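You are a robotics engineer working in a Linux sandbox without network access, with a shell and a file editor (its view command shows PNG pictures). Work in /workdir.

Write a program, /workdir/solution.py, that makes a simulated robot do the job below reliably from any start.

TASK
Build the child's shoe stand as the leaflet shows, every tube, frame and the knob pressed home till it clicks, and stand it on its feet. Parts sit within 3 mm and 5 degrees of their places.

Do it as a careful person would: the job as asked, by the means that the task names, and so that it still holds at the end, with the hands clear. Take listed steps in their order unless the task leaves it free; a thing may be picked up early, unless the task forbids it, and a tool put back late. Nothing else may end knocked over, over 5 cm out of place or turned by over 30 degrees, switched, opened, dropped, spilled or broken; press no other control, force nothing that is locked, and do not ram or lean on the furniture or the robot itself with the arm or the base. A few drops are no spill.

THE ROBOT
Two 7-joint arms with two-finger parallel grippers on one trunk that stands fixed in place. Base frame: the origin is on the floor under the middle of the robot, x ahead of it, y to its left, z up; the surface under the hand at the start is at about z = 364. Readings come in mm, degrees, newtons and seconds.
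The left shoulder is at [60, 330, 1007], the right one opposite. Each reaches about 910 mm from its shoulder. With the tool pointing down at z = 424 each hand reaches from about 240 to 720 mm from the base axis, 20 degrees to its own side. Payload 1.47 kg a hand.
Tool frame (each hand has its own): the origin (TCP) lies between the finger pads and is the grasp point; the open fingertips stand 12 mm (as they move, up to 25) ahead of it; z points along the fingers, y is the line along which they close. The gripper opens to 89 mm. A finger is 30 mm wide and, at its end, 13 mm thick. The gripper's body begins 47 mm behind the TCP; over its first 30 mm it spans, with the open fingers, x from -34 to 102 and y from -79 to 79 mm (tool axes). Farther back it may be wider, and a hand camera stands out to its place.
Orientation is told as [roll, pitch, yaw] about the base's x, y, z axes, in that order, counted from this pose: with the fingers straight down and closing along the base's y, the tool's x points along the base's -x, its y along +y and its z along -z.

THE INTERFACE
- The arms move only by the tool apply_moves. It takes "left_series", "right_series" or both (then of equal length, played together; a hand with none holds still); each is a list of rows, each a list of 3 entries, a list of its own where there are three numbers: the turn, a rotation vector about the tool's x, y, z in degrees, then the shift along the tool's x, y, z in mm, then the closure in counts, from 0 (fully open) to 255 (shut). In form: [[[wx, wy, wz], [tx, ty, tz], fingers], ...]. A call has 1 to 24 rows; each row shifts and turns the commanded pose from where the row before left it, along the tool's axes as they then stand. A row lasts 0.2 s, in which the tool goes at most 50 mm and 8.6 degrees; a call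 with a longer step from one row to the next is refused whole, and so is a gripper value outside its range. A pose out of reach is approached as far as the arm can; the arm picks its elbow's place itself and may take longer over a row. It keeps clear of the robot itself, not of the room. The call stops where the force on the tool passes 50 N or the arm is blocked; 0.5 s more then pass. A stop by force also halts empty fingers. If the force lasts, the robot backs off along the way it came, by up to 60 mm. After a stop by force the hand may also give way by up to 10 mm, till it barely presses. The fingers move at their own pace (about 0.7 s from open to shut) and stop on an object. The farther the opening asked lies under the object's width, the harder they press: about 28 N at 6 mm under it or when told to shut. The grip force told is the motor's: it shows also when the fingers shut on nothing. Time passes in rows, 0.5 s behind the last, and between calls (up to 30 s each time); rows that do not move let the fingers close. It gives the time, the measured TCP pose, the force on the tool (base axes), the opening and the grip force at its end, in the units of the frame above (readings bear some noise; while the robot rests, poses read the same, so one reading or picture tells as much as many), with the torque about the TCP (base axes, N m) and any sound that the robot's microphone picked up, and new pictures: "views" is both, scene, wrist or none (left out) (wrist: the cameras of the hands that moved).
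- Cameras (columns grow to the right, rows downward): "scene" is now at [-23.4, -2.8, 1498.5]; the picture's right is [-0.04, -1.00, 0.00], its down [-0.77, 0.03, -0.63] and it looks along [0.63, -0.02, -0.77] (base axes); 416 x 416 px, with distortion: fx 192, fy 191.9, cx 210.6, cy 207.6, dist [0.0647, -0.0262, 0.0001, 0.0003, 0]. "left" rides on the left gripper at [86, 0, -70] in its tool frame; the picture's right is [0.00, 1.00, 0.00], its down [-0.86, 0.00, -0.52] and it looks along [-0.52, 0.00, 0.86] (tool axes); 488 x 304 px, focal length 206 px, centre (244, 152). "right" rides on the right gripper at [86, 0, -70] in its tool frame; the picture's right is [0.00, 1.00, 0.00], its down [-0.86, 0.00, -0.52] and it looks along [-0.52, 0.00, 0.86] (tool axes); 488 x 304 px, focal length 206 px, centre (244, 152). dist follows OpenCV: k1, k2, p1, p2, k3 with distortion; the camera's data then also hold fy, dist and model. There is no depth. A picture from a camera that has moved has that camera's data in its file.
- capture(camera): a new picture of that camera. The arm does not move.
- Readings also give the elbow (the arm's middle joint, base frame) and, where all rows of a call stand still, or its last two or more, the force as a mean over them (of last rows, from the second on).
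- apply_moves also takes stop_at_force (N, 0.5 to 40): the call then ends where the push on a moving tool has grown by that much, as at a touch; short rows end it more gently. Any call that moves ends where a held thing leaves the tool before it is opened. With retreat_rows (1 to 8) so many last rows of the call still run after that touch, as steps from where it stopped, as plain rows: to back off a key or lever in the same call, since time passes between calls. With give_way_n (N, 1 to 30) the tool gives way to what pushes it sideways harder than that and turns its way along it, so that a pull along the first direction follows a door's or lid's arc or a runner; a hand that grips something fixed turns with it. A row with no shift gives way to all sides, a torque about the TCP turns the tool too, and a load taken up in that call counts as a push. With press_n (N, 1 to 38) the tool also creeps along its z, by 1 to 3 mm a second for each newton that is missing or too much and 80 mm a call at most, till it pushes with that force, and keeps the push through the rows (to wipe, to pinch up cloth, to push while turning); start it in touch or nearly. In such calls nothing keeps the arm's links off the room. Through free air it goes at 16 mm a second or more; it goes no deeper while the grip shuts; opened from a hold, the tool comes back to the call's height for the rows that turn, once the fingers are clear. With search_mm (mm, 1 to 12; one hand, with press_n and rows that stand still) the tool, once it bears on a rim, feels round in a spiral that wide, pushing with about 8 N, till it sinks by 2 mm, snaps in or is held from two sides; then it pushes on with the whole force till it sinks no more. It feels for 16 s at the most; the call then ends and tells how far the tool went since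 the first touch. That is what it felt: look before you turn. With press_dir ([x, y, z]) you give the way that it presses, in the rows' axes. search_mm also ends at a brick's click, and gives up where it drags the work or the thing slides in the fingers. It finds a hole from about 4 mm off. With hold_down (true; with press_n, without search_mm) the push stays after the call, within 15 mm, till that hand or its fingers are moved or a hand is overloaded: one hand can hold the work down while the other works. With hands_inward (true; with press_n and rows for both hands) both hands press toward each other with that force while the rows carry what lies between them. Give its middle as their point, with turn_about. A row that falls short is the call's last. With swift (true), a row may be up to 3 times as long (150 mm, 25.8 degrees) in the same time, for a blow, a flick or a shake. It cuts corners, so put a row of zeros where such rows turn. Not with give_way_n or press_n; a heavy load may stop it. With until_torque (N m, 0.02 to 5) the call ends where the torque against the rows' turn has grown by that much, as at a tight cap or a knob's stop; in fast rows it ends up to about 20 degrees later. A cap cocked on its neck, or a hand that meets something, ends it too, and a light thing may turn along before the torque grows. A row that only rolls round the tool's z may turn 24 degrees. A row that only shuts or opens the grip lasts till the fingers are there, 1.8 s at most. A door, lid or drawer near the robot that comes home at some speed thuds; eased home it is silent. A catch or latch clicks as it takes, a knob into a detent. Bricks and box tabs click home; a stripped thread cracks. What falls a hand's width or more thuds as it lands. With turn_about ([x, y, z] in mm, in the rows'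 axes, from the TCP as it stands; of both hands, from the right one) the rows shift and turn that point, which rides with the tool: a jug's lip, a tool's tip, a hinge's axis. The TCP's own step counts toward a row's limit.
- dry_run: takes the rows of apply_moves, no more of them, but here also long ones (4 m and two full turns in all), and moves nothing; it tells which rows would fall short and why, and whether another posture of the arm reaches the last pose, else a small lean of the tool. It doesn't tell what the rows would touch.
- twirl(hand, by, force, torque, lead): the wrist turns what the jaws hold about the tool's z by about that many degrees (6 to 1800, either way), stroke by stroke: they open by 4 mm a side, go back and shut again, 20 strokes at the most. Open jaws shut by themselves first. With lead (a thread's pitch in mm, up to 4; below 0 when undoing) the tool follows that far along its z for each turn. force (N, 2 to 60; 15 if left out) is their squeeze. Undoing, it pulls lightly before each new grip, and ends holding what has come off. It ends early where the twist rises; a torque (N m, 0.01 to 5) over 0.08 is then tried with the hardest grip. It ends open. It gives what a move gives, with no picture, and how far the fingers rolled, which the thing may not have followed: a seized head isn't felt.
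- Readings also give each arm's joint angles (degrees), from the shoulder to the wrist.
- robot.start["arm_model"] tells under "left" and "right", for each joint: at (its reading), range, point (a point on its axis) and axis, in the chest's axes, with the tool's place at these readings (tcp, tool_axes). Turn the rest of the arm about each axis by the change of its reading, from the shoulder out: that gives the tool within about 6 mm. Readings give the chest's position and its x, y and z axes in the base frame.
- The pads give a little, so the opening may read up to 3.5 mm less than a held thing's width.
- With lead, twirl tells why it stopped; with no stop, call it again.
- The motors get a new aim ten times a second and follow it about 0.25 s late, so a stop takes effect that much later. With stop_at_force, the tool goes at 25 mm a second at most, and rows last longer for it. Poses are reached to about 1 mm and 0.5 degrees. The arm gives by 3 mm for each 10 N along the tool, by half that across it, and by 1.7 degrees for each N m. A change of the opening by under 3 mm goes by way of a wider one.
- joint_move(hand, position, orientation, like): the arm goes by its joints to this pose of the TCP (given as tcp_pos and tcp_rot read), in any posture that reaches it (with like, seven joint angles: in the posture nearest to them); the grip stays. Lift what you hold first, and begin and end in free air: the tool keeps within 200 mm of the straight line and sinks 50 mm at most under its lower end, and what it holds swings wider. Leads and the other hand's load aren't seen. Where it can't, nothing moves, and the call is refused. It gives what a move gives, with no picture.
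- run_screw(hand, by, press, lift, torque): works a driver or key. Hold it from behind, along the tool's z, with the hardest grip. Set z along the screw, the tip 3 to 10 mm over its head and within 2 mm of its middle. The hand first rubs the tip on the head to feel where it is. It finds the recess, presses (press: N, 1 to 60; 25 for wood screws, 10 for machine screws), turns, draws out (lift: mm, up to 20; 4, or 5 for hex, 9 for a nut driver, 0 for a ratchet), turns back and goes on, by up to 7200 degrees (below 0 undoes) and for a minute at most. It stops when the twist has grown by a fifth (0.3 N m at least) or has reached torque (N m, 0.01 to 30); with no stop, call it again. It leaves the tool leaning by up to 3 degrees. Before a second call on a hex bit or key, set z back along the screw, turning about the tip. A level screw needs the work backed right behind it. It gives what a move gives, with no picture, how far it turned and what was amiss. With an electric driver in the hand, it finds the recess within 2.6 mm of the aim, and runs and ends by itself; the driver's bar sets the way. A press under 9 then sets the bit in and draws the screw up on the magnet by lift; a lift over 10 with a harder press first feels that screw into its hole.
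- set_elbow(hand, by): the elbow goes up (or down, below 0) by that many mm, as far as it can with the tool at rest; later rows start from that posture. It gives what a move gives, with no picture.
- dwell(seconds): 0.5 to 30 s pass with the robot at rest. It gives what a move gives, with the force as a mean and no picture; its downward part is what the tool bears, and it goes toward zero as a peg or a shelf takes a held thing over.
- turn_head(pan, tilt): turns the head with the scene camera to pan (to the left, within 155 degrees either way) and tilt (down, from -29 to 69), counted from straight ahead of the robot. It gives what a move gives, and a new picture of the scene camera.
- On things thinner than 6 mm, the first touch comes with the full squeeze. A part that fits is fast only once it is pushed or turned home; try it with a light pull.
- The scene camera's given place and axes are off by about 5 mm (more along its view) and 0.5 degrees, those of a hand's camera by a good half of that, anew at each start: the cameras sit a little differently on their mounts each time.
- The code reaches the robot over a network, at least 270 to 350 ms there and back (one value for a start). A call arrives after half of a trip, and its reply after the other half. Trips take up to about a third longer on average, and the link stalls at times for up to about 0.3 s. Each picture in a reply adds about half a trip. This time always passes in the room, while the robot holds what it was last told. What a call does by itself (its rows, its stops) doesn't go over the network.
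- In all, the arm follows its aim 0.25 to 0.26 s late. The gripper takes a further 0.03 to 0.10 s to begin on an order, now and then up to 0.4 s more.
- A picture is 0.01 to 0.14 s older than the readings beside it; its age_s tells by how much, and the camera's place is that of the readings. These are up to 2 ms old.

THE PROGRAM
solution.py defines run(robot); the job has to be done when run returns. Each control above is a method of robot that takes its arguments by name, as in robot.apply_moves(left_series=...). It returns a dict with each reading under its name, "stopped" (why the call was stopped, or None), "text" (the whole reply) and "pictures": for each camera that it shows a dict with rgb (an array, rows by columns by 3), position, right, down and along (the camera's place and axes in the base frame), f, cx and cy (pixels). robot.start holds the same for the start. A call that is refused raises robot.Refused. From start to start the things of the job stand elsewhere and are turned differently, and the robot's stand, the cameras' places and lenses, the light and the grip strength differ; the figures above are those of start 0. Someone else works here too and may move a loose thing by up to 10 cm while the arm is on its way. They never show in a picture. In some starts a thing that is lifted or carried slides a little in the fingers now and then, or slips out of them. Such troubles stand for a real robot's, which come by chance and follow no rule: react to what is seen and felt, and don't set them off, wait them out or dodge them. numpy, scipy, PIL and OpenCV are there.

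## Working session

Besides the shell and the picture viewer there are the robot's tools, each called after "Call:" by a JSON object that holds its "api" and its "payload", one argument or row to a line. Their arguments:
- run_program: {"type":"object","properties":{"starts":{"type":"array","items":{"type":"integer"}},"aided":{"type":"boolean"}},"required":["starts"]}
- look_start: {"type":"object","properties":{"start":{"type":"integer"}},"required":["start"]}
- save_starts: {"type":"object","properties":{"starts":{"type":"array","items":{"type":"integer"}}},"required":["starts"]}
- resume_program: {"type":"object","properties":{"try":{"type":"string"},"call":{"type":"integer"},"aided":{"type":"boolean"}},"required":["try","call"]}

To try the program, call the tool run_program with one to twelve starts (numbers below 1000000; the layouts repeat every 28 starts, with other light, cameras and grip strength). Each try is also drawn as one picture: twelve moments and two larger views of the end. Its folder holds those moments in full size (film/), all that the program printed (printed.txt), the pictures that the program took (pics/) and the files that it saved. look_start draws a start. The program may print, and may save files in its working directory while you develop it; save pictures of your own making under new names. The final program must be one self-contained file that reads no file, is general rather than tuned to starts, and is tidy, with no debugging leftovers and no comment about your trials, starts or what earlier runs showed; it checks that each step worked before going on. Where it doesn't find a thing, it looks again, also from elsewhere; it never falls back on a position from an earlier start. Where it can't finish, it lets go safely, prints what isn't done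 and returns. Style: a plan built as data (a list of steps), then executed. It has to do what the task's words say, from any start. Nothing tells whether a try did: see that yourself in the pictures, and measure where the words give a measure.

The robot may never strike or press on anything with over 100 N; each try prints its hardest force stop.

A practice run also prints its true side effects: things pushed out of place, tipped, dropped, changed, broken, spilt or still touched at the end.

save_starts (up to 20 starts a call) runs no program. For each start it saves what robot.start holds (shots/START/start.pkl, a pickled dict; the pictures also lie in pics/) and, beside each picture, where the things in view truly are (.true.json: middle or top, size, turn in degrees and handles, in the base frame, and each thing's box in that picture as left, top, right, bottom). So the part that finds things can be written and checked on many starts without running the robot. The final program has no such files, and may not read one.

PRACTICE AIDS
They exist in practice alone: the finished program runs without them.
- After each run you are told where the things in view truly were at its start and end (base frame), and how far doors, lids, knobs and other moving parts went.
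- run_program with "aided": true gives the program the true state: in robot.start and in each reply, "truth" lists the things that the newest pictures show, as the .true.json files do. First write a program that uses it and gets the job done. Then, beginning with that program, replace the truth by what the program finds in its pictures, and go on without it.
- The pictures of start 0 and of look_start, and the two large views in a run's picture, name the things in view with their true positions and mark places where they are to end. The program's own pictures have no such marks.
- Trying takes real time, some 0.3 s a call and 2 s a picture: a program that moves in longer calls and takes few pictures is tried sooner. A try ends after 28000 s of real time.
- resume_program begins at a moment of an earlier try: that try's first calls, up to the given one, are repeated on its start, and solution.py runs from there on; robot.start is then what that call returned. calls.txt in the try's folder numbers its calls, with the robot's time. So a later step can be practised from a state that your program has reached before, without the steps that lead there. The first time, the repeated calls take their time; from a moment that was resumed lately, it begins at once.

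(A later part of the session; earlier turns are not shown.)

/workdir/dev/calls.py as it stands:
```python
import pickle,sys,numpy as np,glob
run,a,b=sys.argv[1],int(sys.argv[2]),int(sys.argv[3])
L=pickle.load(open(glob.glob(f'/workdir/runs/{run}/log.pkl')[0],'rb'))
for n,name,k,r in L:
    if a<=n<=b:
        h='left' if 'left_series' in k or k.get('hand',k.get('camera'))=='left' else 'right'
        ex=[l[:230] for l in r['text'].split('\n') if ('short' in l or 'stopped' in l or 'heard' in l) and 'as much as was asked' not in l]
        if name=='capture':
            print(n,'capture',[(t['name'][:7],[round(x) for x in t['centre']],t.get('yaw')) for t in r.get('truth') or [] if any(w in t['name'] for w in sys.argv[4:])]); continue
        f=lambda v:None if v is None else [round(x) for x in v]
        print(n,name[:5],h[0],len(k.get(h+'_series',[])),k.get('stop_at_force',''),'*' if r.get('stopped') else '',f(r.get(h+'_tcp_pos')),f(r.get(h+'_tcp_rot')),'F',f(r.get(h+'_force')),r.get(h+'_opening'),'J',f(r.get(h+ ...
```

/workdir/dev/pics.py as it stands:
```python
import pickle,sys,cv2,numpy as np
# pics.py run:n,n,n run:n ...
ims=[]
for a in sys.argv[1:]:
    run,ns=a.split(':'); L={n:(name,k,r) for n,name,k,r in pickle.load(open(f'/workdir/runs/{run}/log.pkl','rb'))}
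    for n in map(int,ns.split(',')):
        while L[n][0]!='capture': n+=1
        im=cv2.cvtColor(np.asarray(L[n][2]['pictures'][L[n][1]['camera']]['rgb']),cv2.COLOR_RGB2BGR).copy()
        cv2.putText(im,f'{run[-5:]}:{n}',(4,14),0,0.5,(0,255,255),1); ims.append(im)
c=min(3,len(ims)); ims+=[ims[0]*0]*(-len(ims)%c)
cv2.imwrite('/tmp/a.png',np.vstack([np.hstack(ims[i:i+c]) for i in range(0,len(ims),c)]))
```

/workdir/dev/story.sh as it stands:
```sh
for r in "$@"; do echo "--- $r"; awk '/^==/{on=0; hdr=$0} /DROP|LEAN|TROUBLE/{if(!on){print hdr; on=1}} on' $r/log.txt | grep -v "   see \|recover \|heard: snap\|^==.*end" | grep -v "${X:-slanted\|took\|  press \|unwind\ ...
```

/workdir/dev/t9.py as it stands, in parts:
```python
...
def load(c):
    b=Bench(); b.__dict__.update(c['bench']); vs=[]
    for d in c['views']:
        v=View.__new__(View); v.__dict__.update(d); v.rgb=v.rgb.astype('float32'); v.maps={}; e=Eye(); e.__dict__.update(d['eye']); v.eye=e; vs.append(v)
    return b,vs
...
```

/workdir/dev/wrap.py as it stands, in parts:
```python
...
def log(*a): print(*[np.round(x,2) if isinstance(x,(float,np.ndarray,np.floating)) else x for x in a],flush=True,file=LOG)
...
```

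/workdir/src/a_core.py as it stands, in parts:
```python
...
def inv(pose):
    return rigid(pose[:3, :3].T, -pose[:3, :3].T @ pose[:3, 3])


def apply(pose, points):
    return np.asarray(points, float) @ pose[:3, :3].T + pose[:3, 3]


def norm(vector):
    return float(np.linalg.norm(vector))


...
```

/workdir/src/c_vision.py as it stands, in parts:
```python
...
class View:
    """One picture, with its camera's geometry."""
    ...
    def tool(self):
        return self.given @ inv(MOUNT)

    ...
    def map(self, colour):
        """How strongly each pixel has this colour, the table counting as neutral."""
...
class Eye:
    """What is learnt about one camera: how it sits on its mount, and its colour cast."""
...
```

Call:
{"api": "run_program", "payload": {
  "starts": [700041,700042,700043,700044,700045,700046,700047,700049,700050,700051,700052,700057],
  "aided": true
}}

```text
start 700041: the program ran to its end; ended at 591 s after 309 calls; force stops 0; side effects: none; picture: runs/023_start700041/film.png
truly, at the start (base frame, mm): blue side frame middle [681.0, 7.0, 750.0], turned -90.0 degrees; shelf tube middle [640.0, 204.0, 815.0], turned -95.0 degrees; shelf tube middle [644.0, 251.0, 815.0], turned -95.0 degrees; shelf tube middle [648.0, 298.0, 815.0], turned -95.0 degrees; shelf tube middle [652.0, 345.0, 815.0], turned -95.0 degrees; handrail tube middle [656.0, 391.0, 815.0], turned -95.0 degrees; white middle frame middle [828.0, 247.0, 755.0], turned -90.0 degrees; shelf tube middle [667.0, -180.0, 815.0], turned -90.0 degrees; shelf tube middle [667.0, -227.0, 815.0], turned -90.0 degrees; shelf tube middle [667.0, -274.0, 815.0], turned -90.0 degrees; shelf tube middle [666.0, -321.0, 815.0], turned -90.0 degrees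; handrail tube middle [666.0, -368.0, 815.0], turned -90.0 degrees; red side frame middle [830.0, -233.0, 755.0], turned -90.0 degrees; hanging knob middle [602.0, -314.0, 782.0], turned 179.0 degrees
truly, at the end (base frame, mm): blue side frame middle [570.0, -1.0, 865.0], turned 85.0 degrees; shelf tube middle [638.0, -48.0, 785.0], turned -86.0 degrees; shelf tube middle [638.0, 48.0, 785.0], turned -89.0 degrees; shelf tube middle [638.0, -48.0, 900.0], turned 90.0 degrees; shelf tube middle [638.0, 48.0, 900.0], turned -89.0 degrees; handrail tube middle [638.0, 0.0, 975.0], turned -90.0 degrees; white middle frame middle [711.0, 0.0, 865.0], turned 92.0 degrees; shelf tube middle [785.0, -47.0, 785.0], turned -90.0 degrees; shelf tube middle [784.0, 49.0, 900.0], turned -90.0 degrees; shelf tube middle [785.0, -47.0, 900.0], turned -90.0 degrees; handrail tube middle [784.0, 1.0, 975.0], turned -90.0 degrees; red side frame middle [857.0, 2.0, 865.0], turned -90.0 degrees; hanging knob middle [875.0, 2.0, 975.0], turned -90.0 degrees; parts board middle [618.0, 300.0, 753.0], turned -95.0 degrees; parts board middle [637.0, -274.0, 753.0], turned -90.0 degrees
The shoe stand is built and stands on its feet.

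start 700042: the program ran to its end; ended at 606 s after 321 calls; force stops 0; side effects: none; picture: runs/023_start700042/film.png
truly, at the start (base frame, mm): blue side frame middle [681.0, -8.0, 750.0], turned 176.0 degrees; shelf tube middle [664.0, 198.0, 815.0], turned -89.0 degrees; shelf tube middle [663.0, 245.0, 815.0], turned -89.0 degrees; shelf tube middle [662.0, 292.0, 815.0], turned -89.0 degrees; shelf tube middle [660.0, 339.0, 815.0], turned -89.0 degrees; handrail tube middle [659.0, 386.0, 815.0], turned -89.0 degrees; white middle frame middle [859.0, 272.0, 755.0], turned 89.0 degrees; shelf tube middle [671.0, -194.0, 815.0], turned -87.0 degrees; shelf tube middle [673.0, -241.0, 815.0], turned -87.0 degrees; shelf tube middle [675.0, -288.0, 815.0], turned -87.0 degrees; shelf tube middle [678.0, -335.0, 815.0], turned -87.0 degrees; handrail tube middle [680.0, -382.0, 815.0], turned -87.0 degrees; red side frame middle [823.0, -270.0, 755.0], turned 92.0 degrees; hanging knob middle [598.0, -202.0, 782.0], turned -22.0 degrees
truly, at the end (base frame, mm): blue side frame middle [571.0, -3.0, 865.0], turned 74.0 degrees; shelf tube middle [639.0, -51.0, 785.0], turned -86.0 degrees; shelf tube middle [639.0, 45.0, 785.0], turned -89.0 degrees; shelf tube middle [639.0, -51.0, 900.0], turned 90.0 degrees; shelf tube middle [639.0, 45.0, 900.0], turned -88.0 degrees; handrail tube middle [639.0, -3.0, 975.0], turned -90.0 degrees; white middle frame middle [712.0, -2.0, 865.0], turned 49.0 degrees; shelf tube middle [785.0, 46.0, 785.0], turned -90.0 degrees; shelf tube middle [786.0, -50.0, 785.0], turned -90.0 degrees; shelf tube middle [785.0, 46.0, 900.0], turned -90.0 degrees; shelf tube middle [786.0, -50.0,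 900.0], turned -90.0 degrees; handrail tube middle [785.0, -2.0, 975.0], turned -90.0 degrees; red side frame middle [858.0, -1.0, 865.0], turned -27.0 degrees; hanging knob middle [876.0, -1.0, 975.0], turned -90.0 degrees; parts board middle [631.0, 291.0, 753.0], turned -89.0 degrees; parts board middle [645.0, -289.0, 753.0], turned -87.0 degrees
The shoe stand is built and stands on its feet.

start 700043: the program ran to its end; ended at 651 s after 332 calls; force stops 0; side effects: none; picture: runs/023_start700043/film.png
truly, at the start (base frame, mm): blue side frame middle [665.0, 8.0, 750.0], turned -85.0 degrees; shelf tube middle [658.0, 202.0, 815.0], turned -82.0 degrees; shelf tube middle [651.0, 248.0, 815.0], turned -82.0 degrees; shelf tube middle [645.0, 295.0, 815.0], turned -82.0 degrees; shelf tube middle [638.0, 341.0, 815.0], turned -82.0 degrees; handrail tube middle [631.0, 388.0, 815.0], turned -82.0 degrees; white middle frame middle [870.0, 359.0, 755.0], turned -87.0 degrees; shelf tube middle [671.0, -182.0, 815.0], turned -92.0 degrees; shelf tube middle [670.0, -229.0, 815.0], turned -92.0 degrees; shelf tube middle [668.0, -276.0, 815.0], turned -92.0 degrees; shelf tube middle [667.0, -323.0, 815.0], turned -92.0 degrees; handrail tube middle [665.0, -370.0, 815.0], turned -92.0 degrees; red side frame middle [834.0, -218.0, 755.0], turned -85.0 degrees; hanging knob middle [614.0, -358.0, 782.0], turned 165.0 degrees
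truly, at the end (base frame, mm): blue side frame middle [572.0, 1.0, 865.0], turned 104.0 degrees; shelf tube middle [640.0, -47.0, 785.0], turned -86.0 degrees; shelf tube middle [640.0, 49.0, 785.0], turned -90.0 degrees; shelf tube middle [640.0, -47.0, 900.0], turned 89.0 degrees; shelf tube middle [640.0, 49.0, 900.0], turned -90.0 degrees; handrail tube middle [640.0, 1.0, 975.0], turned -90.0 degrees; white middle frame middle [713.0, 1.0, 865.0], turned -97.0 degrees; shelf tube middle [786.0, -47.0, 785.0], turned -90.0 degrees; shelf tube middle [787.0, 48.0, 900.0], turned -90.0 degrees; shelf tube middle [786.0, -48.0, 900.0], turned -90.0 degrees; handrail tube middle [786.0, 0.0, 975.0], turned -90.0 degrees; red side frame middle [859.0, 0.0, 865.0], turned 96.0 degrees; hanging knob middle [878.0, 0.0, 975.0], turned -90.0 degrees; parts board middle [615.0, 291.0, 753.0], turned -82.0 degrees; parts board middle [638.0, -275.0, 753.0], turned -92.0 degrees
The shoe stand is built and stands on its feet.

start 700044: the program ran to its end; ended at 649 s after 340 calls; force stops 0; side effects: none; picture: runs/023_start700044/film.png
truly, at the start (base frame, mm): blue side frame middle [632.0, -2.0, 750.0], turned -95.0 degrees; shelf tube middle [655.0, 182.0, 815.0], turned -85.0 degrees; shelf tube middle [651.0, 228.0, 815.0], turned -85.0 degrees; shelf tube middle [648.0, 275.0, 815.0], turned -85.0 degrees; shelf tube middle [644.0, 322.0, 815.0], turned -85.0 degrees; handrail tube middle [640.0, 369.0, 815.0], turned -85.0 degrees; white middle frame middle [824.0, 362.0, 755.0], turned -109.0 degrees; shelf tube middle [652.0, -191.0, 815.0], turned -77.0 degrees; shelf tube middle [663.0, -237.0, 815.0], turned -77.0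 degrees; shelf tube middle [674.0, -283.0, 815.0], turned -77.0 degrees; shelf tube middle [684.0, -329.0, 815.0], turned -77.0 degrees; handrail tube middle [695.0, -374.0, 815.0], turned -77.0 degrees; red side frame middle [861.0, -245.0, 755.0], turned 90.0 degrees; hanging knob middle [634.0, -279.0, 782.0], turned 23.0 degrees
truly, at the end (base frame, mm): blue side frame middle [574.0, 9.0, 865.0], turned -84.0 degrees; shelf tube middle [633.0, -49.0, 785.0], turned -95.0 degrees; shelf tube middle [648.0, 46.0, 785.0], turned -98.0 degrees; shelf tube middle [633.0, -50.0, 900.0], turned 77.0 degrees; shelf tube middle [648.0, 45.0, 900.0], turned -98.0 degrees; handrail tube middle [641.0, -2.0, 975.0], turned -99.0 degrees; white middle frame middle [713.0, -13.0, 865.0], turned -61.0 degrees; shelf tube middle [793.0, 23.0, 785.0], turned -99.0 degrees; shelf tube middle [778.0, -72.0, 785.0], turned -99.0 degrees; shelf tube middle [793.0, 23.0, 900.0], turned -99.0 degrees; shelf tube middle [778.0, -72.0, 900.0], turned -99.0 degrees; handrail tube middle [785.0, -25.0, 975.0], turned -99.0 degrees; red side frame middle [857.0, -36.0, 865.0], turned 15.0 degrees; parts board middle [644.0, -290.0, 753.0], turned -77.0 degrees; parts board middle [618.0, 273.0, 753.0], turned -85.0 degrees
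The shoe stand is built and stands on its feet.

start 700045: the program ran to its end; ended at 597 s after 306 calls; force stops 0; side effects: none; picture: runs/023_start700045/film.png
truly, at the start (base frame, mm): blue side frame middle [722.0, 105.0, 750.0], turned -94.0 degrees; shelf tube middle [699.0, 298.0, 815.0], turned -97.0 degrees; shelf tube middle [705.0, 344.0, 815.0], turned -97.0 degrees; shelf tube middle [710.0, 391.0, 815.0], turned -97.0 degrees; shelf tube middle [716.0, 438.0, 815.0], turned -97.0 degrees; handrail tube middle [722.0, 484.0, 815.0], turned -97.0 degrees; white middle frame middle [887.0, 334.0, 755.0], turned -94.0 degrees; shelf tube middle [710.0, -81.0, 815.0], turned -90.0 degrees; shelf tube middle [710.0, -128.0, 815.0], turned -90.0 degrees; shelf tube middle [710.0, -175.0, 815.0], turned -90.0 degrees; shelf tube middle [710.0, -222.0, 815.0], turned -90.0 degrees; handrail tube middle [710.0, -269.0, 815.0], turned -90.0 degrees; red side frame middle [852.0, -145.0, 755.0], turned -94.0 degrees; hanging knob middle [664.0, -81.0, 782.0], turned 155.0 degrees
truly, at the end (base frame, mm): blue side frame middle [622.0, 95.0, 865.0], turned 76.0 degrees; shelf tube middle [691.0, 48.0, 785.0], turned -89.0 degrees; shelf tube middle [690.0, 144.0, 785.0], turned -90.0 degrees; shelf tube middle [691.0, 48.0, 900.0], turned -89.0 degrees; shelf tube middle [690.0, 144.0, 900.0], turned -89.0 degrees; handrail tube middle [690.0, 96.0, 975.0], turned -90.0 degrees; white middle frame middle [763.0, 96.0, 865.0], turned 65.0 degrees; shelf tube middle [836.0, 144.0, 785.0], turned -90.0 degrees; shelf tube middle [836.0, 144.0, 900.0], turned -90.0 degrees; shelf tube middle [837.0, 48.0, 900.0], turned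 -90.0 degrees; handrail tube middle [837.0, 96.0, 975.0], turned -90.0 degrees; red side frame middle [909.0, 97.0, 865.0], turned -45.0 degrees; hanging knob middle [928.0, 97.0, 975.0], turned 90.0 degrees; parts board middle [680.0, 395.0, 753.0], turned -97.0 degrees
The shoe stand is built and stands on its feet.

start 700046: the program ran to its end; ended at 1268 s after 636 calls; force stops 0; side effects: none; picture: runs/023_start700046/film.png
truly, at the start (base frame, mm): blue side frame middle [660.0, 5.0, 750.0], turned -90.0 degrees; shelf tube middle [673.0, 205.0, 815.0], turned -82.0 degrees; shelf tube middle [667.0, 251.0, 815.0], turned -82.0 degrees; shelf tube middle [661.0, 298.0, 815.0], turned -82.0 degrees; shelf tube middle [654.0, 345.0, 815.0], turned -82.0 degrees; handrail tube middle [648.0, 391.0, 815.0], turned -82.0 degrees; white middle frame middle [808.0, 245.0, 755.0], turned -90.0 degrees; shelf tube middle [660.0, -181.0, 815.0], turned -90.0 degrees; shelf tube middle [660.0, -228.0, 815.0], turned -90.0 degrees; shelf tube middle [660.0, -275.0, 815.0], turned -90.0 degrees; shelf tube middle [660.0, -322.0, 815.0], turned -90.0 degrees; handrail tube middle [660.0, -369.0, 815.0], turned -90.0 degrees; red side frame middle [864.0, -335.0, 755.0], turned 164.0 degrees; hanging knob middle [592.0, -305.0, 782.0], turned 73.0 degrees
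truly, at the end (base frame, mm): blue side frame middle [642.0, 7.0, 750.0], turned 178.0 degrees; shelf tube middle [720.0, -44.0, 818.0], turned 179.0 degrees; shelf tube middle [724.0, 52.0, 818.0], turned -176.0 degrees; shelf tube middle [606.0, -40.0, 818.0], turned 173.0 degrees; shelf tube middle [609.0, 56.0, 818.0], turned -178.0 degrees; handrail tube middle [532.0, 11.0, 818.0], turned -126.0 degrees; white middle frame middle [642.0, 7.0, 891.0], turned 178.0 degrees; shelf tube middle [724.0, 52.0, 964.0], turned -122.0 degrees; shelf tube middle [721.0, -44.0, 964.0], turned -129.0 degrees; shelf tube middle [609.0, 56.0, 964.0], turned -117.0 degrees; shelf tube middle [606.0, -40.0, 964.0], turned -124.0 degrees; handrail tube middle [65.0, -166.0, 55.0], turned -78.0 degrees; red side frame middle [642.0, 7.0, 1037.0], turned 178.0 degrees; hanging knob middle [532.0, 10.0, 1055.0], turned 105.0 degrees; parts board middle [631.0, 294.0, 753.0], turned -82.0 degrees; parts board middle [630.0, -275.0, 753.0], turned -90.0 degrees
Stopped: the hand did not get hold of the handrail. Not done: stand it on its feet.

start 700047: the program ran to its end; ended at 894 s after 418 calls; force stops 0; side effects: kidrack end on the floor; kidrack knob on the floor; picture: runs/023_start700047/film.png
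truly, at the start (base frame, mm): blue side frame middle [641.0, 8.0, 750.0], turned -91.0 degrees; shelf tube middle [647.0, 186.0, 815.0], turned -85.0 degrees; shelf tube middle [642.0, 233.0, 815.0], turned -85.0 degrees; shelf tube middle [638.0, 279.0, 815.0], turned -85.0 degrees; shelf tube middle [633.0, 326.0, 815.0], turned -85.0 degrees; handrail tube middle [629.0, 373.0, 815.0], turned -85.0 degrees; white middle frame middle [792.0, 246.0, 755.0], turned -91.0 degrees; shelf tube middle [660.0, -181.0, 815.0], turned -90.0 degrees; shelf tube middle [660.0, -228.0, 815.0], turned -90.0 degrees; shelf tube middle [660.0, -275.0, 815.0], turned -90.0 degrees; shelf tube middle [660.0, -322.0, 815.0], turned -90.0 degrees; handrail tube middle [660.0, -369.0, 815.0], turned -90.0 degrees; red side frame middle [811.0, -331.0, 755.0], turned -79.0 degrees; hanging knob middle [586.0, -290.0, 782.0], turned -65.0 degrees
truly, at the end (base frame, mm): blue side frame middle [645.0, 4.0, 750.0], turned 180.0 degrees; shelf tube middle [725.0, -44.0, 818.0], turned -179.0 degrees; shelf tube middle [725.0, 52.0, 818.0], turned -173.0 degrees; shelf tube middle [610.0, -44.0, 818.0], turned 176.0 degrees; shelf tube middle [610.0, 52.0, 818.0], turned -177.0 degrees; handrail tube middle [535.0, 4.0, 818.0], turned -124.0 degrees; white middle frame middle [645.0, 4.0, 891.0], turned 180.0 degrees; shelf tube middle [725.0, 52.0, 964.0], turned -120.0 degrees; shelf tube middle [725.0, -44.0, 964.0], turned -127.0 degrees; shelf tube middle [610.0, 52.0, 964.0], turned -116.0 degrees; shelf tube middle [610.0, -44.0, 964.0], turned -123.0 degrees; handrail tube middle [535.0, 5.0, 964.0], turned -55.0 degrees; red side frame middle [262.0, -113.0, 35.0],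 turned -81.0 degrees; parts board middle [608.0, 277.0, 753.0], turned -85.0 degrees; parts board middle [630.0, -275.0, 753.0], turned -90.0 degrees
Stopped: the red frame was not found. Not done: press the red frame on; press the knob on; stand it on its feet.

start 700049: the program ran to its end; ended at 1301 s after 711 calls; force stops 0; side effects: kidrack knob on the floor; picture: runs/023_start700049/film.png
truly, at the start (base frame, mm): blue side frame middle [673.0, 4.0, 750.0], turned -87.0 degrees; shelf tube middle [634.0, 197.0, 815.0], turned -99.0 degrees; shelf tube middle [641.0, 243.0, 815.0], turned -99.0 degrees; shelf tube middle [649.0, 289.0, 815.0], turned -99.0 degrees; shelf tube middle [656.0, 336.0, 815.0], turned -99.0 degrees; handrail tube middle [664.0, 382.0, 815.0], turned -99.0 degrees; white middle frame middle [806.0, 253.0, 755.0], turned -87.0 degrees; shelf tube middle [654.0, -182.0, 815.0], turned -87.0 degrees; shelf tube middle [657.0, -229.0, 815.0], turned -87.0 degrees; shelf tube middle [659.0, -276.0, 815.0], turned -87.0 degrees; shelf tube middle [662.0, -323.0, 815.0], turned -87.0 degrees; handrail tube middle [664.0, -370.0, 815.0], turned -87.0 degrees; red side frame middle [836.0, -226.0, 755.0], turned -87.0 degrees; hanging knob middle [625.0, -329.0, 782.0], turned -91.0 degrees
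truly, at the end (base frame, mm): blue side frame middle [592.0, -31.0, 750.0], turned -176.0 degrees; shelf tube middle [675.0, -73.0, 818.0], turned -175.0 degrees; shelf tube middle [685.0, -4.0, 759.0], turned 111.0 degrees; shelf tube middle [560.0, -81.0, 818.0], turned 168.0 degrees; shelf tube middle [554.0, 15.0, 818.0], turned 176.0 degrees; handrail tube middle [482.0, -38.0, 818.0], turned -132.0 degrees; white middle frame middle [592.0, -31.0, 891.0], turned -176.0 degrees; shelf tube middle [669.0, 23.0, 964.0], turned -121.0 degrees; shelf tube middle [671.0, -264.0, 825.0], turned -133.0 degrees; shelf tube middle [667.0, -286.0, 815.0], turned -57.0 degrees; shelf tube middle [560.0, -81.0, 964.0], turned -124.0 degrees; handrail tube middle [482.0, -38.0, 964.0], turned -59.0 degrees; red side frame middle [592.0, -31.0, 1037.0], turned -176.0 degrees; parts board middle [618.0, 294.0, 753.0], turned -99.0 degrees; parts board middle [641.0, -272.0, 753.0], turned -120.0 degrees
Stopped: the knob was not found. Not done: press the knob on; stand it on its feet.

start 700050: the program ran to its end; ended at 1350 s after 725 calls; force stops 1, the hardest at 52 N; side effects: kidrack tube5 on the floor; picture: runs/023_start700050/film.png
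truly, at the start (base frame, mm): blue side frame middle [676.0, -3.0, 750.0], turned -80.0 degrees; shelf tube middle [638.0, 185.0, 815.0], turned -99.0 degrees; shelf tube middle [645.0, 231.0, 815.0], turned -99.0 degrees; shelf tube middle [653.0, 278.0, 815.0], turned -99.0 degrees; shelf tube middle [660.0, 324.0, 815.0], turned -99.0 degrees; handrail tube middle [667.0, 371.0, 815.0], turned -99.0 degrees; white middle frame middle [823.0, 301.0, 755.0], turned 88.0 degrees; shelf tube middle [669.0, -190.0, 815.0], turned -82.0 degrees; shelf tube middle [675.0, -237.0, 815.0], turned -82.0 degrees; shelf tube middle [681.0, -283.0, 815.0], turned -82.0 degrees; shelf tube middle [688.0, -330.0, 815.0], turned -82.0 degrees; handrail tube middle [694.0, -376.0, 815.0], turned -82.0 degrees; red side frame middle [870.0, -341.0, 755.0], turned 82.0 degrees; hanging knob middle [611.0, -329.0, 782.0], turned -12.0 degrees
truly, at the end (base frame, mm): blue side frame middle [699.0, -18.0, 871.0], turned 91.0 degrees; shelf tube middle [768.0, -70.0, 796.0], turned 90.0 degrees; shelf tube middle [766.0, 25.0, 788.0], turned -87.0 degrees; shelf tube middle [768.0, -61.0, 910.0], turned 91.0 degrees; shelf tube middle [766.0, 35.0, 902.0], turned 90.0 degrees; white middle frame middle [840.0, -14.0, 871.0], turned 91.0 degrees; shelf tube middle [798.0, -132.0, 746.0], turned -49.0 degrees; shelf tube middle [748.0, -135.0, 747.0], turned 120.0 degrees; handrail tube middle [913.0, -4.0, 981.0], turned -89.0 degrees; red side frame middle [964.0, 42.0, 829.0], turned 30.0 degrees; parts board middle [623.0, 282.0, 753.0], turned -99.0 degrees; parts board middle [639.0, -289.0, 753.0], turned -101.0 degrees
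Stopped: the stand was not found on its feet or lying as it was built. Not done: stand it on its feet.

start 700051: the program ran to its end; ended at 706 s after 368 calls; force stops 0; side effects: none; picture: runs/023_start700051/film.png
truly, at the start (base frame, mm): blue side frame middle [660.0, -95.0, 750.0], turned -90.0 degrees; shelf tube middle [628.0, 83.0, 815.0], turned -106.0 degrees; shelf tube middle [641.0, 129.0, 815.0], turned -106.0 degrees; shelf tube middle [653.0, 174.0, 815.0], turned -106.0 degrees; shelf tube middle [666.0, 219.0, 815.0], turned -106.0 degrees; handrail tube middle [679.0, 264.0, 815.0], turned -106.0 degrees; white middle frame middle [840.0, 244.0, 755.0], turned 83.0 degrees; shelf tube middle [678.0, -274.0, 815.0], turned -92.0 degrees; shelf tube middle [676.0, -321.0, 815.0], turned -92.0 degrees; shelf tube middle [674.0, -368.0, 815.0], turned -92.0 degrees; shelf tube middle [673.0, -415.0, 815.0], turned -92.0 degrees; handrail tube middle [671.0, -462.0, 815.0], turned -92.0 degrees; red side frame middle [808.0, -335.0, 755.0], turned -90.0 degrees; hanging knob middle [604.0, -339.0, 782.0], turned -90.0 degrees
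truly, at the end (base frame, mm): blue side frame middle [570.0, -63.0, 865.0], turned 94.0 degrees; shelf tube middle [638.0, -111.0, 785.0], turned 89.0 degrees; shelf tube middle [639.0, -15.0, 785.0], turned -89.0 degrees; shelf tube middle [638.0, -111.0, 900.0], turned 89.0 degrees; shelf tube middle [639.0, -15.0, 900.0], turned 88.0 degrees; handrail tube middle [638.0, -63.0, 975.0], turned -90.0 degrees; white middle frame middle [712.0, -64.0, 865.0], turned -93.0 degrees; shelf tube middle [785.0, -16.0, 785.0], turned -90.0 degrees; shelf tube middle [784.0, -112.0, 785.0], turned -90.0 degrees; shelf tube middle [785.0, -16.0, 900.0], turned 90.0 degrees; shelf tube middle [784.0, -112.0, 900.0], turned -90.0 degrees; handrail tube middle [785.0, -64.0, 975.0], turned -90.0 degrees; red side frame middle [857.0, -65.0, 865.0], turned 92.0 degrees; hanging knob middle [876.0, -65.0, 975.0], turned -90.0 degrees; parts board middle [645.0, -367.0, 753.0], turned -92.0 degrees
The shoe stand is built and stands on its feet.

start 700052: the program ran to its end; ended at 1001 s after 514 calls; force stops 0; side effects: kidrack tube10 on the floor; picture: runs/023_start700052/film.png
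truly, at the start (base frame, mm): blue side frame middle [663.0, 40.0, 750.0], turned -85.0 degrees; shelf tube middle [646.0, 242.0, 815.0], turned -86.0 degrees; shelf tube middle [643.0, 288.0, 815.0], turned -86.0 degrees; shelf tube middle [639.0, 335.0, 815.0], turned -86.0 degrees; shelf tube middle [636.0, 382.0, 815.0], turned -86.0 degrees; handrail tube middle [633.0, 429.0, 815.0], turned -86.0 degrees; white middle frame middle [830.0, 357.0, 755.0], turned 107.0 degrees; shelf tube middle [671.0, -135.0, 815.0], turned -91.0 degrees; shelf tube middle [671.0, -182.0, 815.0], turned -91.0 degrees; shelf tube middle [670.0, -229.0, 815.0], turned -91.0 degrees; shelf tube middle [670.0, -276.0, 815.0], turned -91.0 degrees; handrail tube middle [669.0, -323.0, 815.0], turned -91.0 degrees; red side frame middle [833.0, -185.0, 755.0], turned -85.0 degrees; hanging knob middle [601.0, -126.0, 782.0], turned 94.0 degrees
truly, at the end (base frame, mm): blue side frame middle [641.0, 41.0, 750.0], turned -177.0 degrees; shelf tube middle [723.0, -3.0, 818.0], turned -174.0 degrees; shelf tube middle [719.0, 93.0, 818.0], turned -167.0 degrees; shelf tube middle [609.0, -9.0, 818.0], turned -180.0 degrees; shelf tube middle [604.0, 87.0, 818.0], turned -173.0 degrees; handrail tube middle [531.0, 35.0, 818.0], turned -110.0 degrees; white middle frame middle [641.0, 41.0, 891.0], turned -177.0 degrees; shelf tube middle [719.0, 93.0, 964.0], turned 5.0 degrees; shelf tube middle [723.0, -3.0, 964.0], turned -122.0 degrees; shelf tube middle [604.0, 87.0, 964.0], turned -112.0 degrees; shelf tube middle [609.0, -9.0, 964.0], turned -118.0 degrees; handrail tube middle [531.0, 282.0, 9.0], turned -48.0 degrees; red side frame middle [641.0, 41.0, 1037.0], turned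 -177.0 degrees; hanging knob middle [531.0, 35.0, 1055.0], turned 114.0 degrees; parts board middle [609.0, 334.0, 753.0], turned -86.0 degrees
Stopped: the hand did not get hold of the handrail. Not done: stand it on its feet.

start 700057: the program ran to its end; ended at 578 s after 305 calls; force stops 0; side effects: none; picture: runs/023_start700057/film.png
truly, at the start (base frame, mm): blue side frame middle [631.0, -15.0, 750.0], turned -93.0 degrees; shelf tube middle [643.0, 203.0, 815.0], turned -84.0 degrees; shelf tube middle [638.0, 250.0, 815.0], turned -84.0 degrees; shelf tube middle [632.0, 297.0, 815.0], turned -84.0 degrees; shelf tube middle [627.0, 344.0, 815.0], turned -84.0 degrees; handrail tube middle [622.0, 390.0, 815.0], turned -84.0 degrees; white middle frame middle [791.0, 217.0, 755.0], turned -93.0 degrees; shelf tube middle [642.0, -192.0, 815.0], turned -75.0 degrees; shelf tube middle [654.0, -238.0, 815.0], turned -75.0 degrees; shelf tube middle [666.0, -283.0, 815.0], turned -75.0 degrees; shelf tube middle [678.0, -329.0, 815.0], turned -75.0 degrees; handrail tube middle [690.0, -374.0, 815.0], turned -75.0 degrees; red side frame middle [837.0, -237.0, 755.0], turned 95.0 degrees; hanging knob middle [610.0, -235.0, 782.0], turned 84.0 degrees; parts board middle [603.0, 294.0, 753.0], turned -84.0 degrees
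truly, at the end (base frame, mm): blue side frame middle [568.0, -24.0, 865.0], turned 110.0 degrees; shelf tube middle [636.0, -72.0, 785.0], turned 83.0 degrees; shelf tube middle [636.0, 24.0, 785.0], turned -90.0 degrees; handrail tube middle [636.0, -24.0, 975.0], turned -90.0 degrees; white middle frame middle [709.0, -24.0, 865.0], turned -88.0 degrees; shelf tube middle [782.0, 24.0, 785.0], turned -90.0 degrees; shelf tube middle [782.0, -72.0, 785.0], turned -90.0 degrees; red side frame middle [855.0, -24.0, 865.0], turned 84.0 degrees; parts board middle [602.0, 294.0, 753.0], turned -84.0 degrees; parts board middle [636.0, -291.0, 753.0], turned -75.0 degrees
The shoe stand is built and stands on its feet.
```

```bash
cd /workdir; W=140 bash dev/story.sh runs/023_start7000{41,42,43,44,45,57,46,47,51,52} | awk '/^---/{n=0} n++<16'
```

```text
--- runs/023_start700041
== 14 press the knob on call 266 t 498.6 614
LEAN 7
 regrip 26.6
--- runs/023_start700042
== 14 press the knob on call 283 t 522.9 631
LEAN -7
--- runs/023_start700043
== 13 press the red frame on call 229 t 421.9 546
DROP red call 242 row 4 of 24
TROUBLE 244 the red frame slipped from the fingers
 find red [ 726. -226. 745.] [ 719.79 -220.89 760.21 -14.27 0.1 -81.02] 1313 0.93
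 plan right [-13.23 -78. 30.67] 180.0 35.0 5 [ 645.43 3.6 1022. 0. -0. 179.6 ]
== 14 press the knob on call 289 t 563.7 701
LEAN 9
 regrip 27.4
--- runs/023_start700044
== 13 press the red frame on call 254 t 469.6 595
DROP red call 265 row 1 of 8
TROUBLE 266 the red frame slipped from the fingers
 find red [ 859.46 -247.47 740. ] [ 861.85 -248.11 740. 0. 0. 91.06] 1215 0.91
 plan right [35. 1.77 30.67] 270.0 35.0 5 [ 648.06 6.33 1022. 0. -0. 176.21]
== 14 press the knob on call 301 t 566.5 701
LEAN -9
--- runs/023_start700045
== 13 press the red frame on call 221 t 404.8 509
DROP red call 233 row 1 of 14
TROUBLE 234 the red frame slipped from the fingers
 find red [ 889.77 -222.68 740. ] [ 853.3 -152.16 740. 0. 0. -100.91] 1211 0.9
 plan right [ -3.53 -78. 28.34] 180.0 55.0 5 [ 695.67 97.97 1022. -0. -0. -178.96]
--- runs/023_start700057
== 9 press the other lower shelf tube into the white frame call 170 t 330.9 510
DROP shelf call 183 row 1 of 8
== 14 press the knob on call 261 t 484.3 635
LEAN 7
 regrip 26.9
--- runs/023_start700046
== 7 press the white frame on call 130 t 265.6 388
DROP white call 145 row 1 of 14
 # 145 ['heard: thud']
TROUBLE 146 the white frame slipped from the fingers
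 find white [802. 204. 745.] [ 791.7 202. 753.94 -9.62 -0.16 -108.02] 1143 0.9
 plan left [35. -0.64 30.54] 90.0 25.0 4 [644.1 -0.62 876. 0. -0. 179.08]
== 12 press a handrail tube into the white frame call 267 t 537.2 632
DROP handrail call 278 row 7 of 14
 # 278 ['heard: thud, thud, thud']
TROUBLE 279 a handrail tube slipped from the fingers
 find handrail [796. 418. 740.] [680.5 409.21 756.83 89.02 63.25 7.36] 150 0.75
TROUBLE 408 a handrail tube lies where no hand can take it
TROUBLE 509 a handrail tube was not found
GAVE UP a handrail tube was not found
== 15 stand it on its feet call 546 t 1055.6 1152
--- runs/023_start700047
== 7 press the white frame on call 125 t 241.0 396
DROP white call 137 row 6 of 13
TROUBLE 138 the white frame slipped from the fingers
 find white [792.59 244.41 740. ] [792.2 247.81 740. 0. 0. -91.32] 1224 0.98
 plan left [35. -0.32 30.15] 90.0 20.0 4 [645.56 1.98 876. 0. -0. 179.83]
== 13 press the red frame on call 259 t 476.1 632
DROP red call 277 row 16 of 24
 # 277 ['heard: thud, thud, thud']
TROUBLE 279 the red frame slipped from the fingers
TROUBLE 417 the red frame was not found
end 418 1176
--- runs/023_start700051
== 6 press a handrail tube into the blue frame call 109 t 217.6 365
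DROP handrail call 117 row 2 of 9
TROUBLE 118 a handrail tube slipped from the fingers
== 10 press an upper shelf tube into the white frame call 214 t 403.5 578
DROP shelf call 222 row 3 of 13
TROUBLE 223 a shelf tube slipped from the fingers
 find shelf [ 645.61 -192.55 742.5 ] [ 603.5 -150.82 744.39 -66.47 54.61 -123.14] 279 0.95
 pickup right (70, 0, 0) 29.0 at [ 645 -205 761] off [-1 -1 0] lean 77/77 at [ 643 -205 763] off [ 0 -1 -2] lean 75/77
 handover 12.7 12.8 [ 0.25 -1.75 -0.85 -0.07 -0.09 -0.08] [ 2.2 2.3 -0.2] [-5.3, -7.8, 34.7, 114.9, 58.7, 20.7, -76.9] [8.3, 3.2, 16.2, 86.9
--- runs/023_start700052
== 7 press the white frame on call 129 t 253.9 385
TROUBLE 141 the white frame slipped from the fingers
 find white [829.21 354.97 740. ] [827.91 354.32 740. 0. 0. 106.12] 1298 0.98
 plan left [35. 0.32 30.15] 270.0 20.0 4 [ 641.86 40.18 876. 0. -0. -179.88]
== 12 press a handrail tube into the white frame call 242 t 461.0 564
DROP handrail call 250 row 8 of 15
 # 250 ['heard: thud, thud']
TROUBLE 251 a handrail tube slipped from the fingers
TROUBLE 381 a handrail tube was not found
GAVE UP a handrail tube was not found
== 15 stand it on its feet call 424 t 788.8 844
TROUBLE 437 the hand did not get hold of the handrail
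 stand seen 0.54 [ 640.3 41.83 740. 0. 0. -178.3 ]
 find red [ 640.3 41.83 1022. ] [ 640.49 41.67 1022. 0. 0. -178.34] 416 0.97
 raise left [110. 0. 190.] 180.0 120.0
```

```bash
cd /workdir && W=170 X="slanted\|unwind\|find .* None\|review" bash dev/story.sh runs/023_start7000{49,50} | awk '/^---/{n=0} n++<42'
```

```text
--- runs/023_start700049
== 3 press the other lower shelf tube into the blue frame call 65 t 146.8 238
TROUBLE 75 a shelf tube slipped from the fingers
 took shelf 0.0 [-0.8 -1.13 -0.01 -0.26 -0.1 0.13]
 took shelf 0.0 [-0.64 1.21 -0.43 -0.18 0. -0.26]
 find shelf [684.89 150.25 742.5 ] [637.3 34.44 746.3 -26.34 79.87 -39.66] 260 0.92
 pickup left (54, 0, 15) 29.0 at [705 19 757] off [ 0 -1 1] lean 81/81 at [704 19 757] off [ 0 -1 1] lean 81/81
 took shelf 12.9 [ 0.68 0.56 0.98 -0.11 0.1 0.04]
 handover 13.0 12.9 [ 0.27 0.34 2.44 -0.02 0.34 0.29] [-0.6 0.2 -0.4] [-66.5, 35.7, 104.7, 117.5, -49.8, 16.4, 1.1] [9.9, 9.4, 5.3, 83.5, 49.2, 67.6, -27.8]
 press 10 [0.47 0.36 7.74] [0.1 0.2 1.5] 13.0 0
 search [-4.73 3.86 6.14] [ 0.4 -1.4 8.6] 0 s: [[1.0, 0.0, 0.0002], [0.0, 1.0, 0.0], [-0.0002, 0.0, 1.0]] head pan, tilt: [-3.6, 43.3]
 press 20 [ -7.93 3.66 -33.46] [ 0.9 -0.1 0.9] 13.0 0
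 find blue [647.64 7.18 740. ] [ 591.08 -29.66 740. 0. 0. -174.22] 231 0.82
 press 10 [ 0.19 0.41 -14.45] [-0.4 0.8 -0.5] 13.0 0
 press 10 [ 1.28 -0.49 -12.45] [ 0.6 -0.4 0. ] 13.0 0
 press 10 [ -0.77 0.22 -13.94] [ 0. 0.3 -0.2] 13.0 0
TROUBLE 160 a shelf tube did not click home
 press 10 [ -1.17 -1.68 -14.93] [-0.2 0.1 0.2] 13.0 0
 press 10 [ -0.21 -0.38 -13.96] [-0.1 0.4 -0.3] 13.0 0
 press 10 [ 0.34 0.39 -13.91] [-0.2 0.2 -0.2] 13.0 0
 press 10 [ -0.58 0.64 -15.59] [-0.3 1.4 0.1] 13.0 0
TROUBLE 190 a shelf tube did not click home
 press 10 [ 0.64 -0. -14.52] [-0.3 -0.4 -1. ] 13.0 0
 press 10 [ -0.29 0.13 -13.36] [0.2 0.3 0.3] 13.0 0
 press 10 [ -0.17 1.15 -14.28] [-1.3 0. 0.3] 13.0 0
 press 10 [ -2.28 -1.46 -15.26] [-0.1 -0.9 -0.5] 13.0 0
TROUBLE 216 a shelf tube did not click home
 press 10 [ 0.32 0.15 -13.19] [0. 0. 1.2] 13.0 0
 press 10 [ -0.9 -0.7 -13.88] [0.1 0.6 1. ] 13.0 0
 press 10 [ -0.89 0.31 -14.14] [ 0. -0.3 0.9] 13.0 0
 press 10 [ -0.41 0.32 -14.39] [ 0.4 -0.1 0.8] 13.0 0
TROUBLE 242 a shelf tube did not click home
GAVE UP a shelf tube did not click home
== 9 press the other lower shelf tube into the white frame call 333 t 631.5 709
DROP shelf call 343 row 1 of 8
TROUBLE 344 a shelf tube slipped from the fingers
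 took shelf 0.0 [ 1.22 -0.7 1.15 -0.07 0. 0.14]
 took shelf 0.1 [ 0.42 -0.88 -0.32 0.21 0.1 -0.25]
 find shelf [ 666.46 -151.02 742.5 ] [ 747.53 30.95 743.28 2.82 78.31 -150.27] 163 0.98
TROUBLE 373 a shelf tube lies where no hand can take it
 find shelf [686.37 -0.02 757.45] [ 746.99 29.52 743.9 -4.39 77.75 -157.76] 159 0.98
TROUBLE 384 a shelf tube lies where no hand can take it
--- runs/023_start700050
== 6 press a handrail tube into the blue frame call 115 t 225.1 366
TROUBLE 123 a handrail tube slipped from the fingers
 # 125 ['heard: thud']
 took handrail 0.0 [ 0.86 -1.4 -0.95 -0.1 0.1 -0.22]
 took handrail 0.2 [ 1.51 1.44 -2.07 -0.05 0.1 -0.1 ]
TROUBLE 250 a handrail tube was not found
GAVE UP a handrail tube was not found
== 8 press a lower shelf tube into the white frame call 271 t 508.7 684
DROP shelf call 289 row 1 of 12
TROUBLE 290 a shelf tube slipped from the fingers
 find right [ 652.99 -288. 740. ] [ 652.61 -288.17 740. 0. 0. -81.94] 121 1.0
 took shelf 0.0 [ 1.3 -0.45 -1.21 0.08 0. -0.11]
 took shelf 0.0 [-2.16 -1.29 -0.04 -0.17 -0.1 0.13]
TROUBLE 427 a shelf tube was not found
GAVE UP a shelf tube was not found
== 9 press the other lower shelf tube into the white frame call 429 t 800.0 931
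TROUBLE 462 a shelf tube did not click home
 press 10 [ -0.01 -0.02 -15.63] [-0.6 0.1 -1.1] 12.7 0
 press 10 [ 0.86 -1.54 -15.26] [ 0.6 -0.3 0.3] 12.7 0
 press 10 [ 0.8 -0.28 -14.34] [-0.8 0.5 -1.3] 12.7 0
 press 10 [ -0.07 1.12 -11.57] [ 0. -0.1 1.6] 12.7 0
TROUBLE 490 a shelf tube did not click home
 press 10 [ 1.08 0.31 -11.78] [-0.7 0.9 3.4] 12.7 0
 press 10 [-0.5 0.81 -6.38] [-0.6 0. 7.2] 12.7 0
 press 20 [ 0.1 1.31 -17.98] [ 0.3 0.1 12.7] 12.7 0
 press 10 [ -1.68 -0.25 -13.51] [-0.3 0.5 -0.2] 12.7 0
 press 10 [ 1.54 1.35 -15.12] [ 0.4 -0.7 -0.7] 12.7 0
TROUBLE 519 a shelf tube did not click home
 press 10 [ 0.54 0.09 -9.74] [0. 0.7 4.4] 12.7 0
 press 10 [ -0.22 0.28 -10.34] [-0.3 0.8 4.9] 12.7 0
 press 10 [ 0.09 -0.22 -9.92] [-1. -0.2 2.9] 12.7 0
 press 10 [ 0.76 -0.15 -9.97] [-0.3 0.8 4. ] 12.7 0
TROUBLE 548 a shelf tube did not click home
 press 10 [ 0.21 1.13 -10.31] [-0.1 0.2 4.5] 12.7 0
 press 10 [-0.94 -0.66 -7.55] [-0.2 0.1 6.3] 12.7 0
 press 20 [ -0.04 -0.36 -19.35] [ 0.3 -0.3 11.4] 12.7 0
 press 10 [ -0.75 1.25 -15.21] [ 0.3 0.5 -0.9] 12.7 0
 press 10 [ -0.43 0.16 -15.39] [-0.5 0.4 -0.5] 12.7 0
TROUBLE 579 a shelf tube did not click home
GAVE UP a shelf tube did not click home
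== 11 press the other upper shelf tube into the white frame call 603 t 1125.3 1330
```

```bash
cd /workdir && python dev/calls.py 023_start700049 65 77 blue | cut -c1-150;  python dev/calls.py 023_start700049 110 136 blue | cut -c1-330; cat > dev/tt.py <<'E'
import sys,pickle,glob
sys.path.insert(0,'/workdir/dev')
from t9 import *
# tt.py run a b : parts near the tool in the tool frame, and tilted things
L=pickle.load(open('/workdir/runs/'+sys.argv[1]+'/log.pkl','rb')); a,b=map(int,sys.argv[2:4])
for n,nm,k,r in L:
    if nm=='capture' and a<=n<=b:
        v=View(r['pictures'][k['camera']],Eye()); out=[]
        for t in r.get('truth') or []:
            loc=apply(inv(v.tool),t['centre'])
            if (norm(loc)<90 and ('tube' in t['name'] or 'knob' in t['name'])) or t.get('tilt',0)>3: out.append((t['name'][:6],[round(x) for x in t['centre']],'tilt',t.get('tilt'),'yaw',t.get('yaw'),*(['loc',np.round(loc).astype(int).tolist()] if norm(loc)<120 else [])))
        print(n,k['camera'][0],np.round(v.tool[:3,3]).astype(int),*out)
E
python dev/tt.py 023_start700049 60 160; python dev/pics.py 023_start700049:68,76,100,121,128,134
```

```text
65 apply l 2   [726, -42, 919] [0, 25, 151] F [1, 0, 0] 44.4 J [3, 54, 45, 66, -46, 50, 21]
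66 dry_r l 3   None None F None None J None
67 apply l 13   [637, 243, 924] [0, 25, -128] F [0, 0, 1] 44.4 J [-12, 20, 31, 105, -42, 56, 93]
68 capture [('blue si', [647, 9, 750], 180.0)]
69 apply l 1   [642, 242, 924] [0, 25, -129] F [0, 0, 1] 44.4 J [-11, 21, 31, 104, -42, 56, 92]
70 apply l 1   [641, 243, 924] [0, 25, -129] F [1, 0, -1] 44.4 J [-12, 21, 31, 104, -42, 55, 92]
71 apply l 11 4  [642, 244, 871] [0, 25, -129] F [0, -1, 0] 44.4 J [-10, 25, 28, 107, -47, 50, 97]
72 apply l 1   [642, 244, 872] [0, 25, -129] F [0, 0, 1] 12.7 J [-10, 25, 28, 107, -47, 50, 97]
73 apply l 4   [642, 243, 921] [0, 25, -129] F [0, 1, 0] 12.7 J [-11, 21, 30, 104, -42, 54, 92]
74 dry_r l 3   None None F None None J None
75 apply l 12  * [728, 56, 921] [0, 25, 158] F [0, 0, -1] 0.0 J [-11, 46, 47, 81, -45, 45, 24] heard: thud stopped in row 12 (left hand): the held thi
76 capture [('blue si', [647, 8, 750], 179.0)]
77 apply l 1   [728, 56, 921] [0, 25, 158] F [0, 0, 0] 44.0 J [-11, 46, 47, 81, -45, 45, 24]
110 capture [('blue si', [647, 8, 750], 179.0)]
111 apply l 1   [687, 22, 834] [0, 15, 167] F [0, -1, -1] 29.3 J [-3, 53, 44, 79, -49, 51, 40]
112 apply l 13 4  [688, 22, 772] [0, 15, 167] F [1, 0, 0] 29.3 J [-2, 59, 42, 79, -54, 46, 43]
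113 apply l 1   [688, 22, 771] [0, 15, 167] F [-1, 0, 0] 12.9 J [-2, 59, 42, 79, -54, 46, 43]
114 apply l 4   [688, 23, 831] [0, 15, 167] F [0, 0, 0] 12.9 J [-3, 53, 44, 79, -49, 51, 40]
115 dry_r l 3   None None F None None J None
116 apply l 11   [579, 17, 1170] [-24, 57, 105] F [0, 0, 0] 12.9 J [-66, 36, 105, 118, -50, 16, 1]
117 apply r 12   [592, -88, 1258] [-43, 32, -161] F [-1, -1, 1] 60.0 J [5, 7, 2, 78, 49, 79, -27]
118 apply r 8   [603, -30, 1212] [-44, 32, -162] F [0, 0, 0] 60.0 J [10, 9, 5, 83, 49, 68, -28]
119 apply r 1   [603, -30, 1212] [-44, 32, -162] F [-1, 0, 0] 13.0 J [10, 9, 5, 84, 49, 68, -28]
120 apply l 1   [579, 17, 1170] [-24, 57, 105] F [0, -1, -1] 28.5 J [-66, 36, 105, 118, -50, 16, 1]
121 apply l 3   [537, 61, 1206] [-24, 57, 105] F [0, 0, 0] 28.5 J [-81, 44, 121, 123, -50, 26, 0]
122 apply l 13   [466, 480, 1101] [0, 20, -160] F [1, 0, 1] 28.5 J [-129, 46, 132, 122, -43, 74, 33]
123 joint l 0   [468, 480, 1101] [0, 20, -160] F [1, 0, 1] 28.5 J [-24, -24, 3, 125, 2, 59, -2]
124 dry_r r 3   None None F None None J None
125 apply r 11   [730, 57, 923] [0, 25, -150] F [0, 1, 0] 13.0 J [34, 48, -6, 64, 6, 44, -3]
126 capture [('blue si', [647, 8, 750], 179.0)]
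127 apply r 2   [725, 54, 896] [0, 25, -150] F [0, 0, 0] 13.0 J [34, 48, -6, 67, 7, 40, -3]
128 apply r 1   [727, 55, 896] [0, 25, -150] F [0, 0, 1] 13.0 J [34, 48, -6, 67, 6, 40, -3]
129 apply r 1   [726, 54, 895] [0, 25, -150] F [0, 1, 0] 13.0 J [34, 49, -6, 66, 6, 41, -3]
130 apply r 12 10 * [727, 55, 882] [0, 25, -150] F [0, 0, 2] 13.0 J [34, 49, -6, 68, 6, 38, -3]
131 apply r 3   [722, 58, 880] [1, 25, -150] F [0, -1, 9] 13.0 J [34, 49, -6, 69, 5, 38, -2]
132 apply r 11 20  [719, 58, 841] [0, 25, -150] F [1, 0, 1] 13.0 J [34, 51, -5, 71, 6, 34, -2]
133 apply r 4   [717, 58, 893] [0, 24, -150] F [-1, 0, 0] 13.0 J [34, 47, -5, 69, 5, 39, -2]
134 apply r 3   [727, 55, 920] [0, 25, -150] F [0, -1, 0] 13.0 J [33, 47, -5, 64, 5, 44, -3]
135 capture [('blue si', [590, -29, 750], -174.0)]
136 dry_r r 3   None None F None None J None
68 l [639 244 923]
76 l [730  56 920] ('shelf ', [704, 18, 758], 'tilt', 81, 'yaw', -111.0)
83 l [644 243 923] ('shelf ', [704, 18, 758], 'tilt', 81, 'yaw', -111.0)
91 l [728  57 923] ('shelf ', [704, 18, 758], 'tilt', 81, 'yaw', -111.0)
101 l [646 158 928] ('shelf ', [704, 18, 758], 'tilt', 81, 'yaw', -111.0)
104 l [612 287 929] ('shelf ', [704, 18, 758], 'tilt', 81, 'yaw', -111.0)
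107 l [548  77 925] ('shelf ', [704, 18, 758], 'tilt', 81, 'yaw', -111.0)
110 l [690  22 833] ('shelf ', [727, -41, 818], 'tilt', 0, 'yaw', -180.0, 'loc', [44, 53, 28]) ('shelf ', [704, 18, 758], 'tilt', 81, 'yaw', -111.0, 'loc', [-6, 1, 76])
126 r [731  57 923] ('shelf ', [727, 56, 871], 'tilt', 0, 'yaw', 170.0, 'loc', [-25, -1, 45])
135 r [729  55 921] ('shelf ', [716, 48, 886], 'tilt', 48, 'yaw', 149.0, 'loc', [-28, -1, 26])
138 r [612 -12 925] ('shelf ', [603, -16, 887], 'tilt', 39, 'yaw', 152.0, 'loc', [-29, -1, 27])
141 r [666  24 920] ('shelf ', [653, 18, 883], 'tilt', 47, 'yaw', 149.0, 'loc', [-29, -2, 27])
148 r [664  26 921] ('shelf ', [652, 19, 885], 'tilt', 47, 'yaw', 149.0, 'loc', [-28, 0, 27])
155 r [665  25 921] ('shelf ', [652, 18, 885], 'tilt', 46, 'yaw', 149.0, 'loc', [-28, -1, 26])
```

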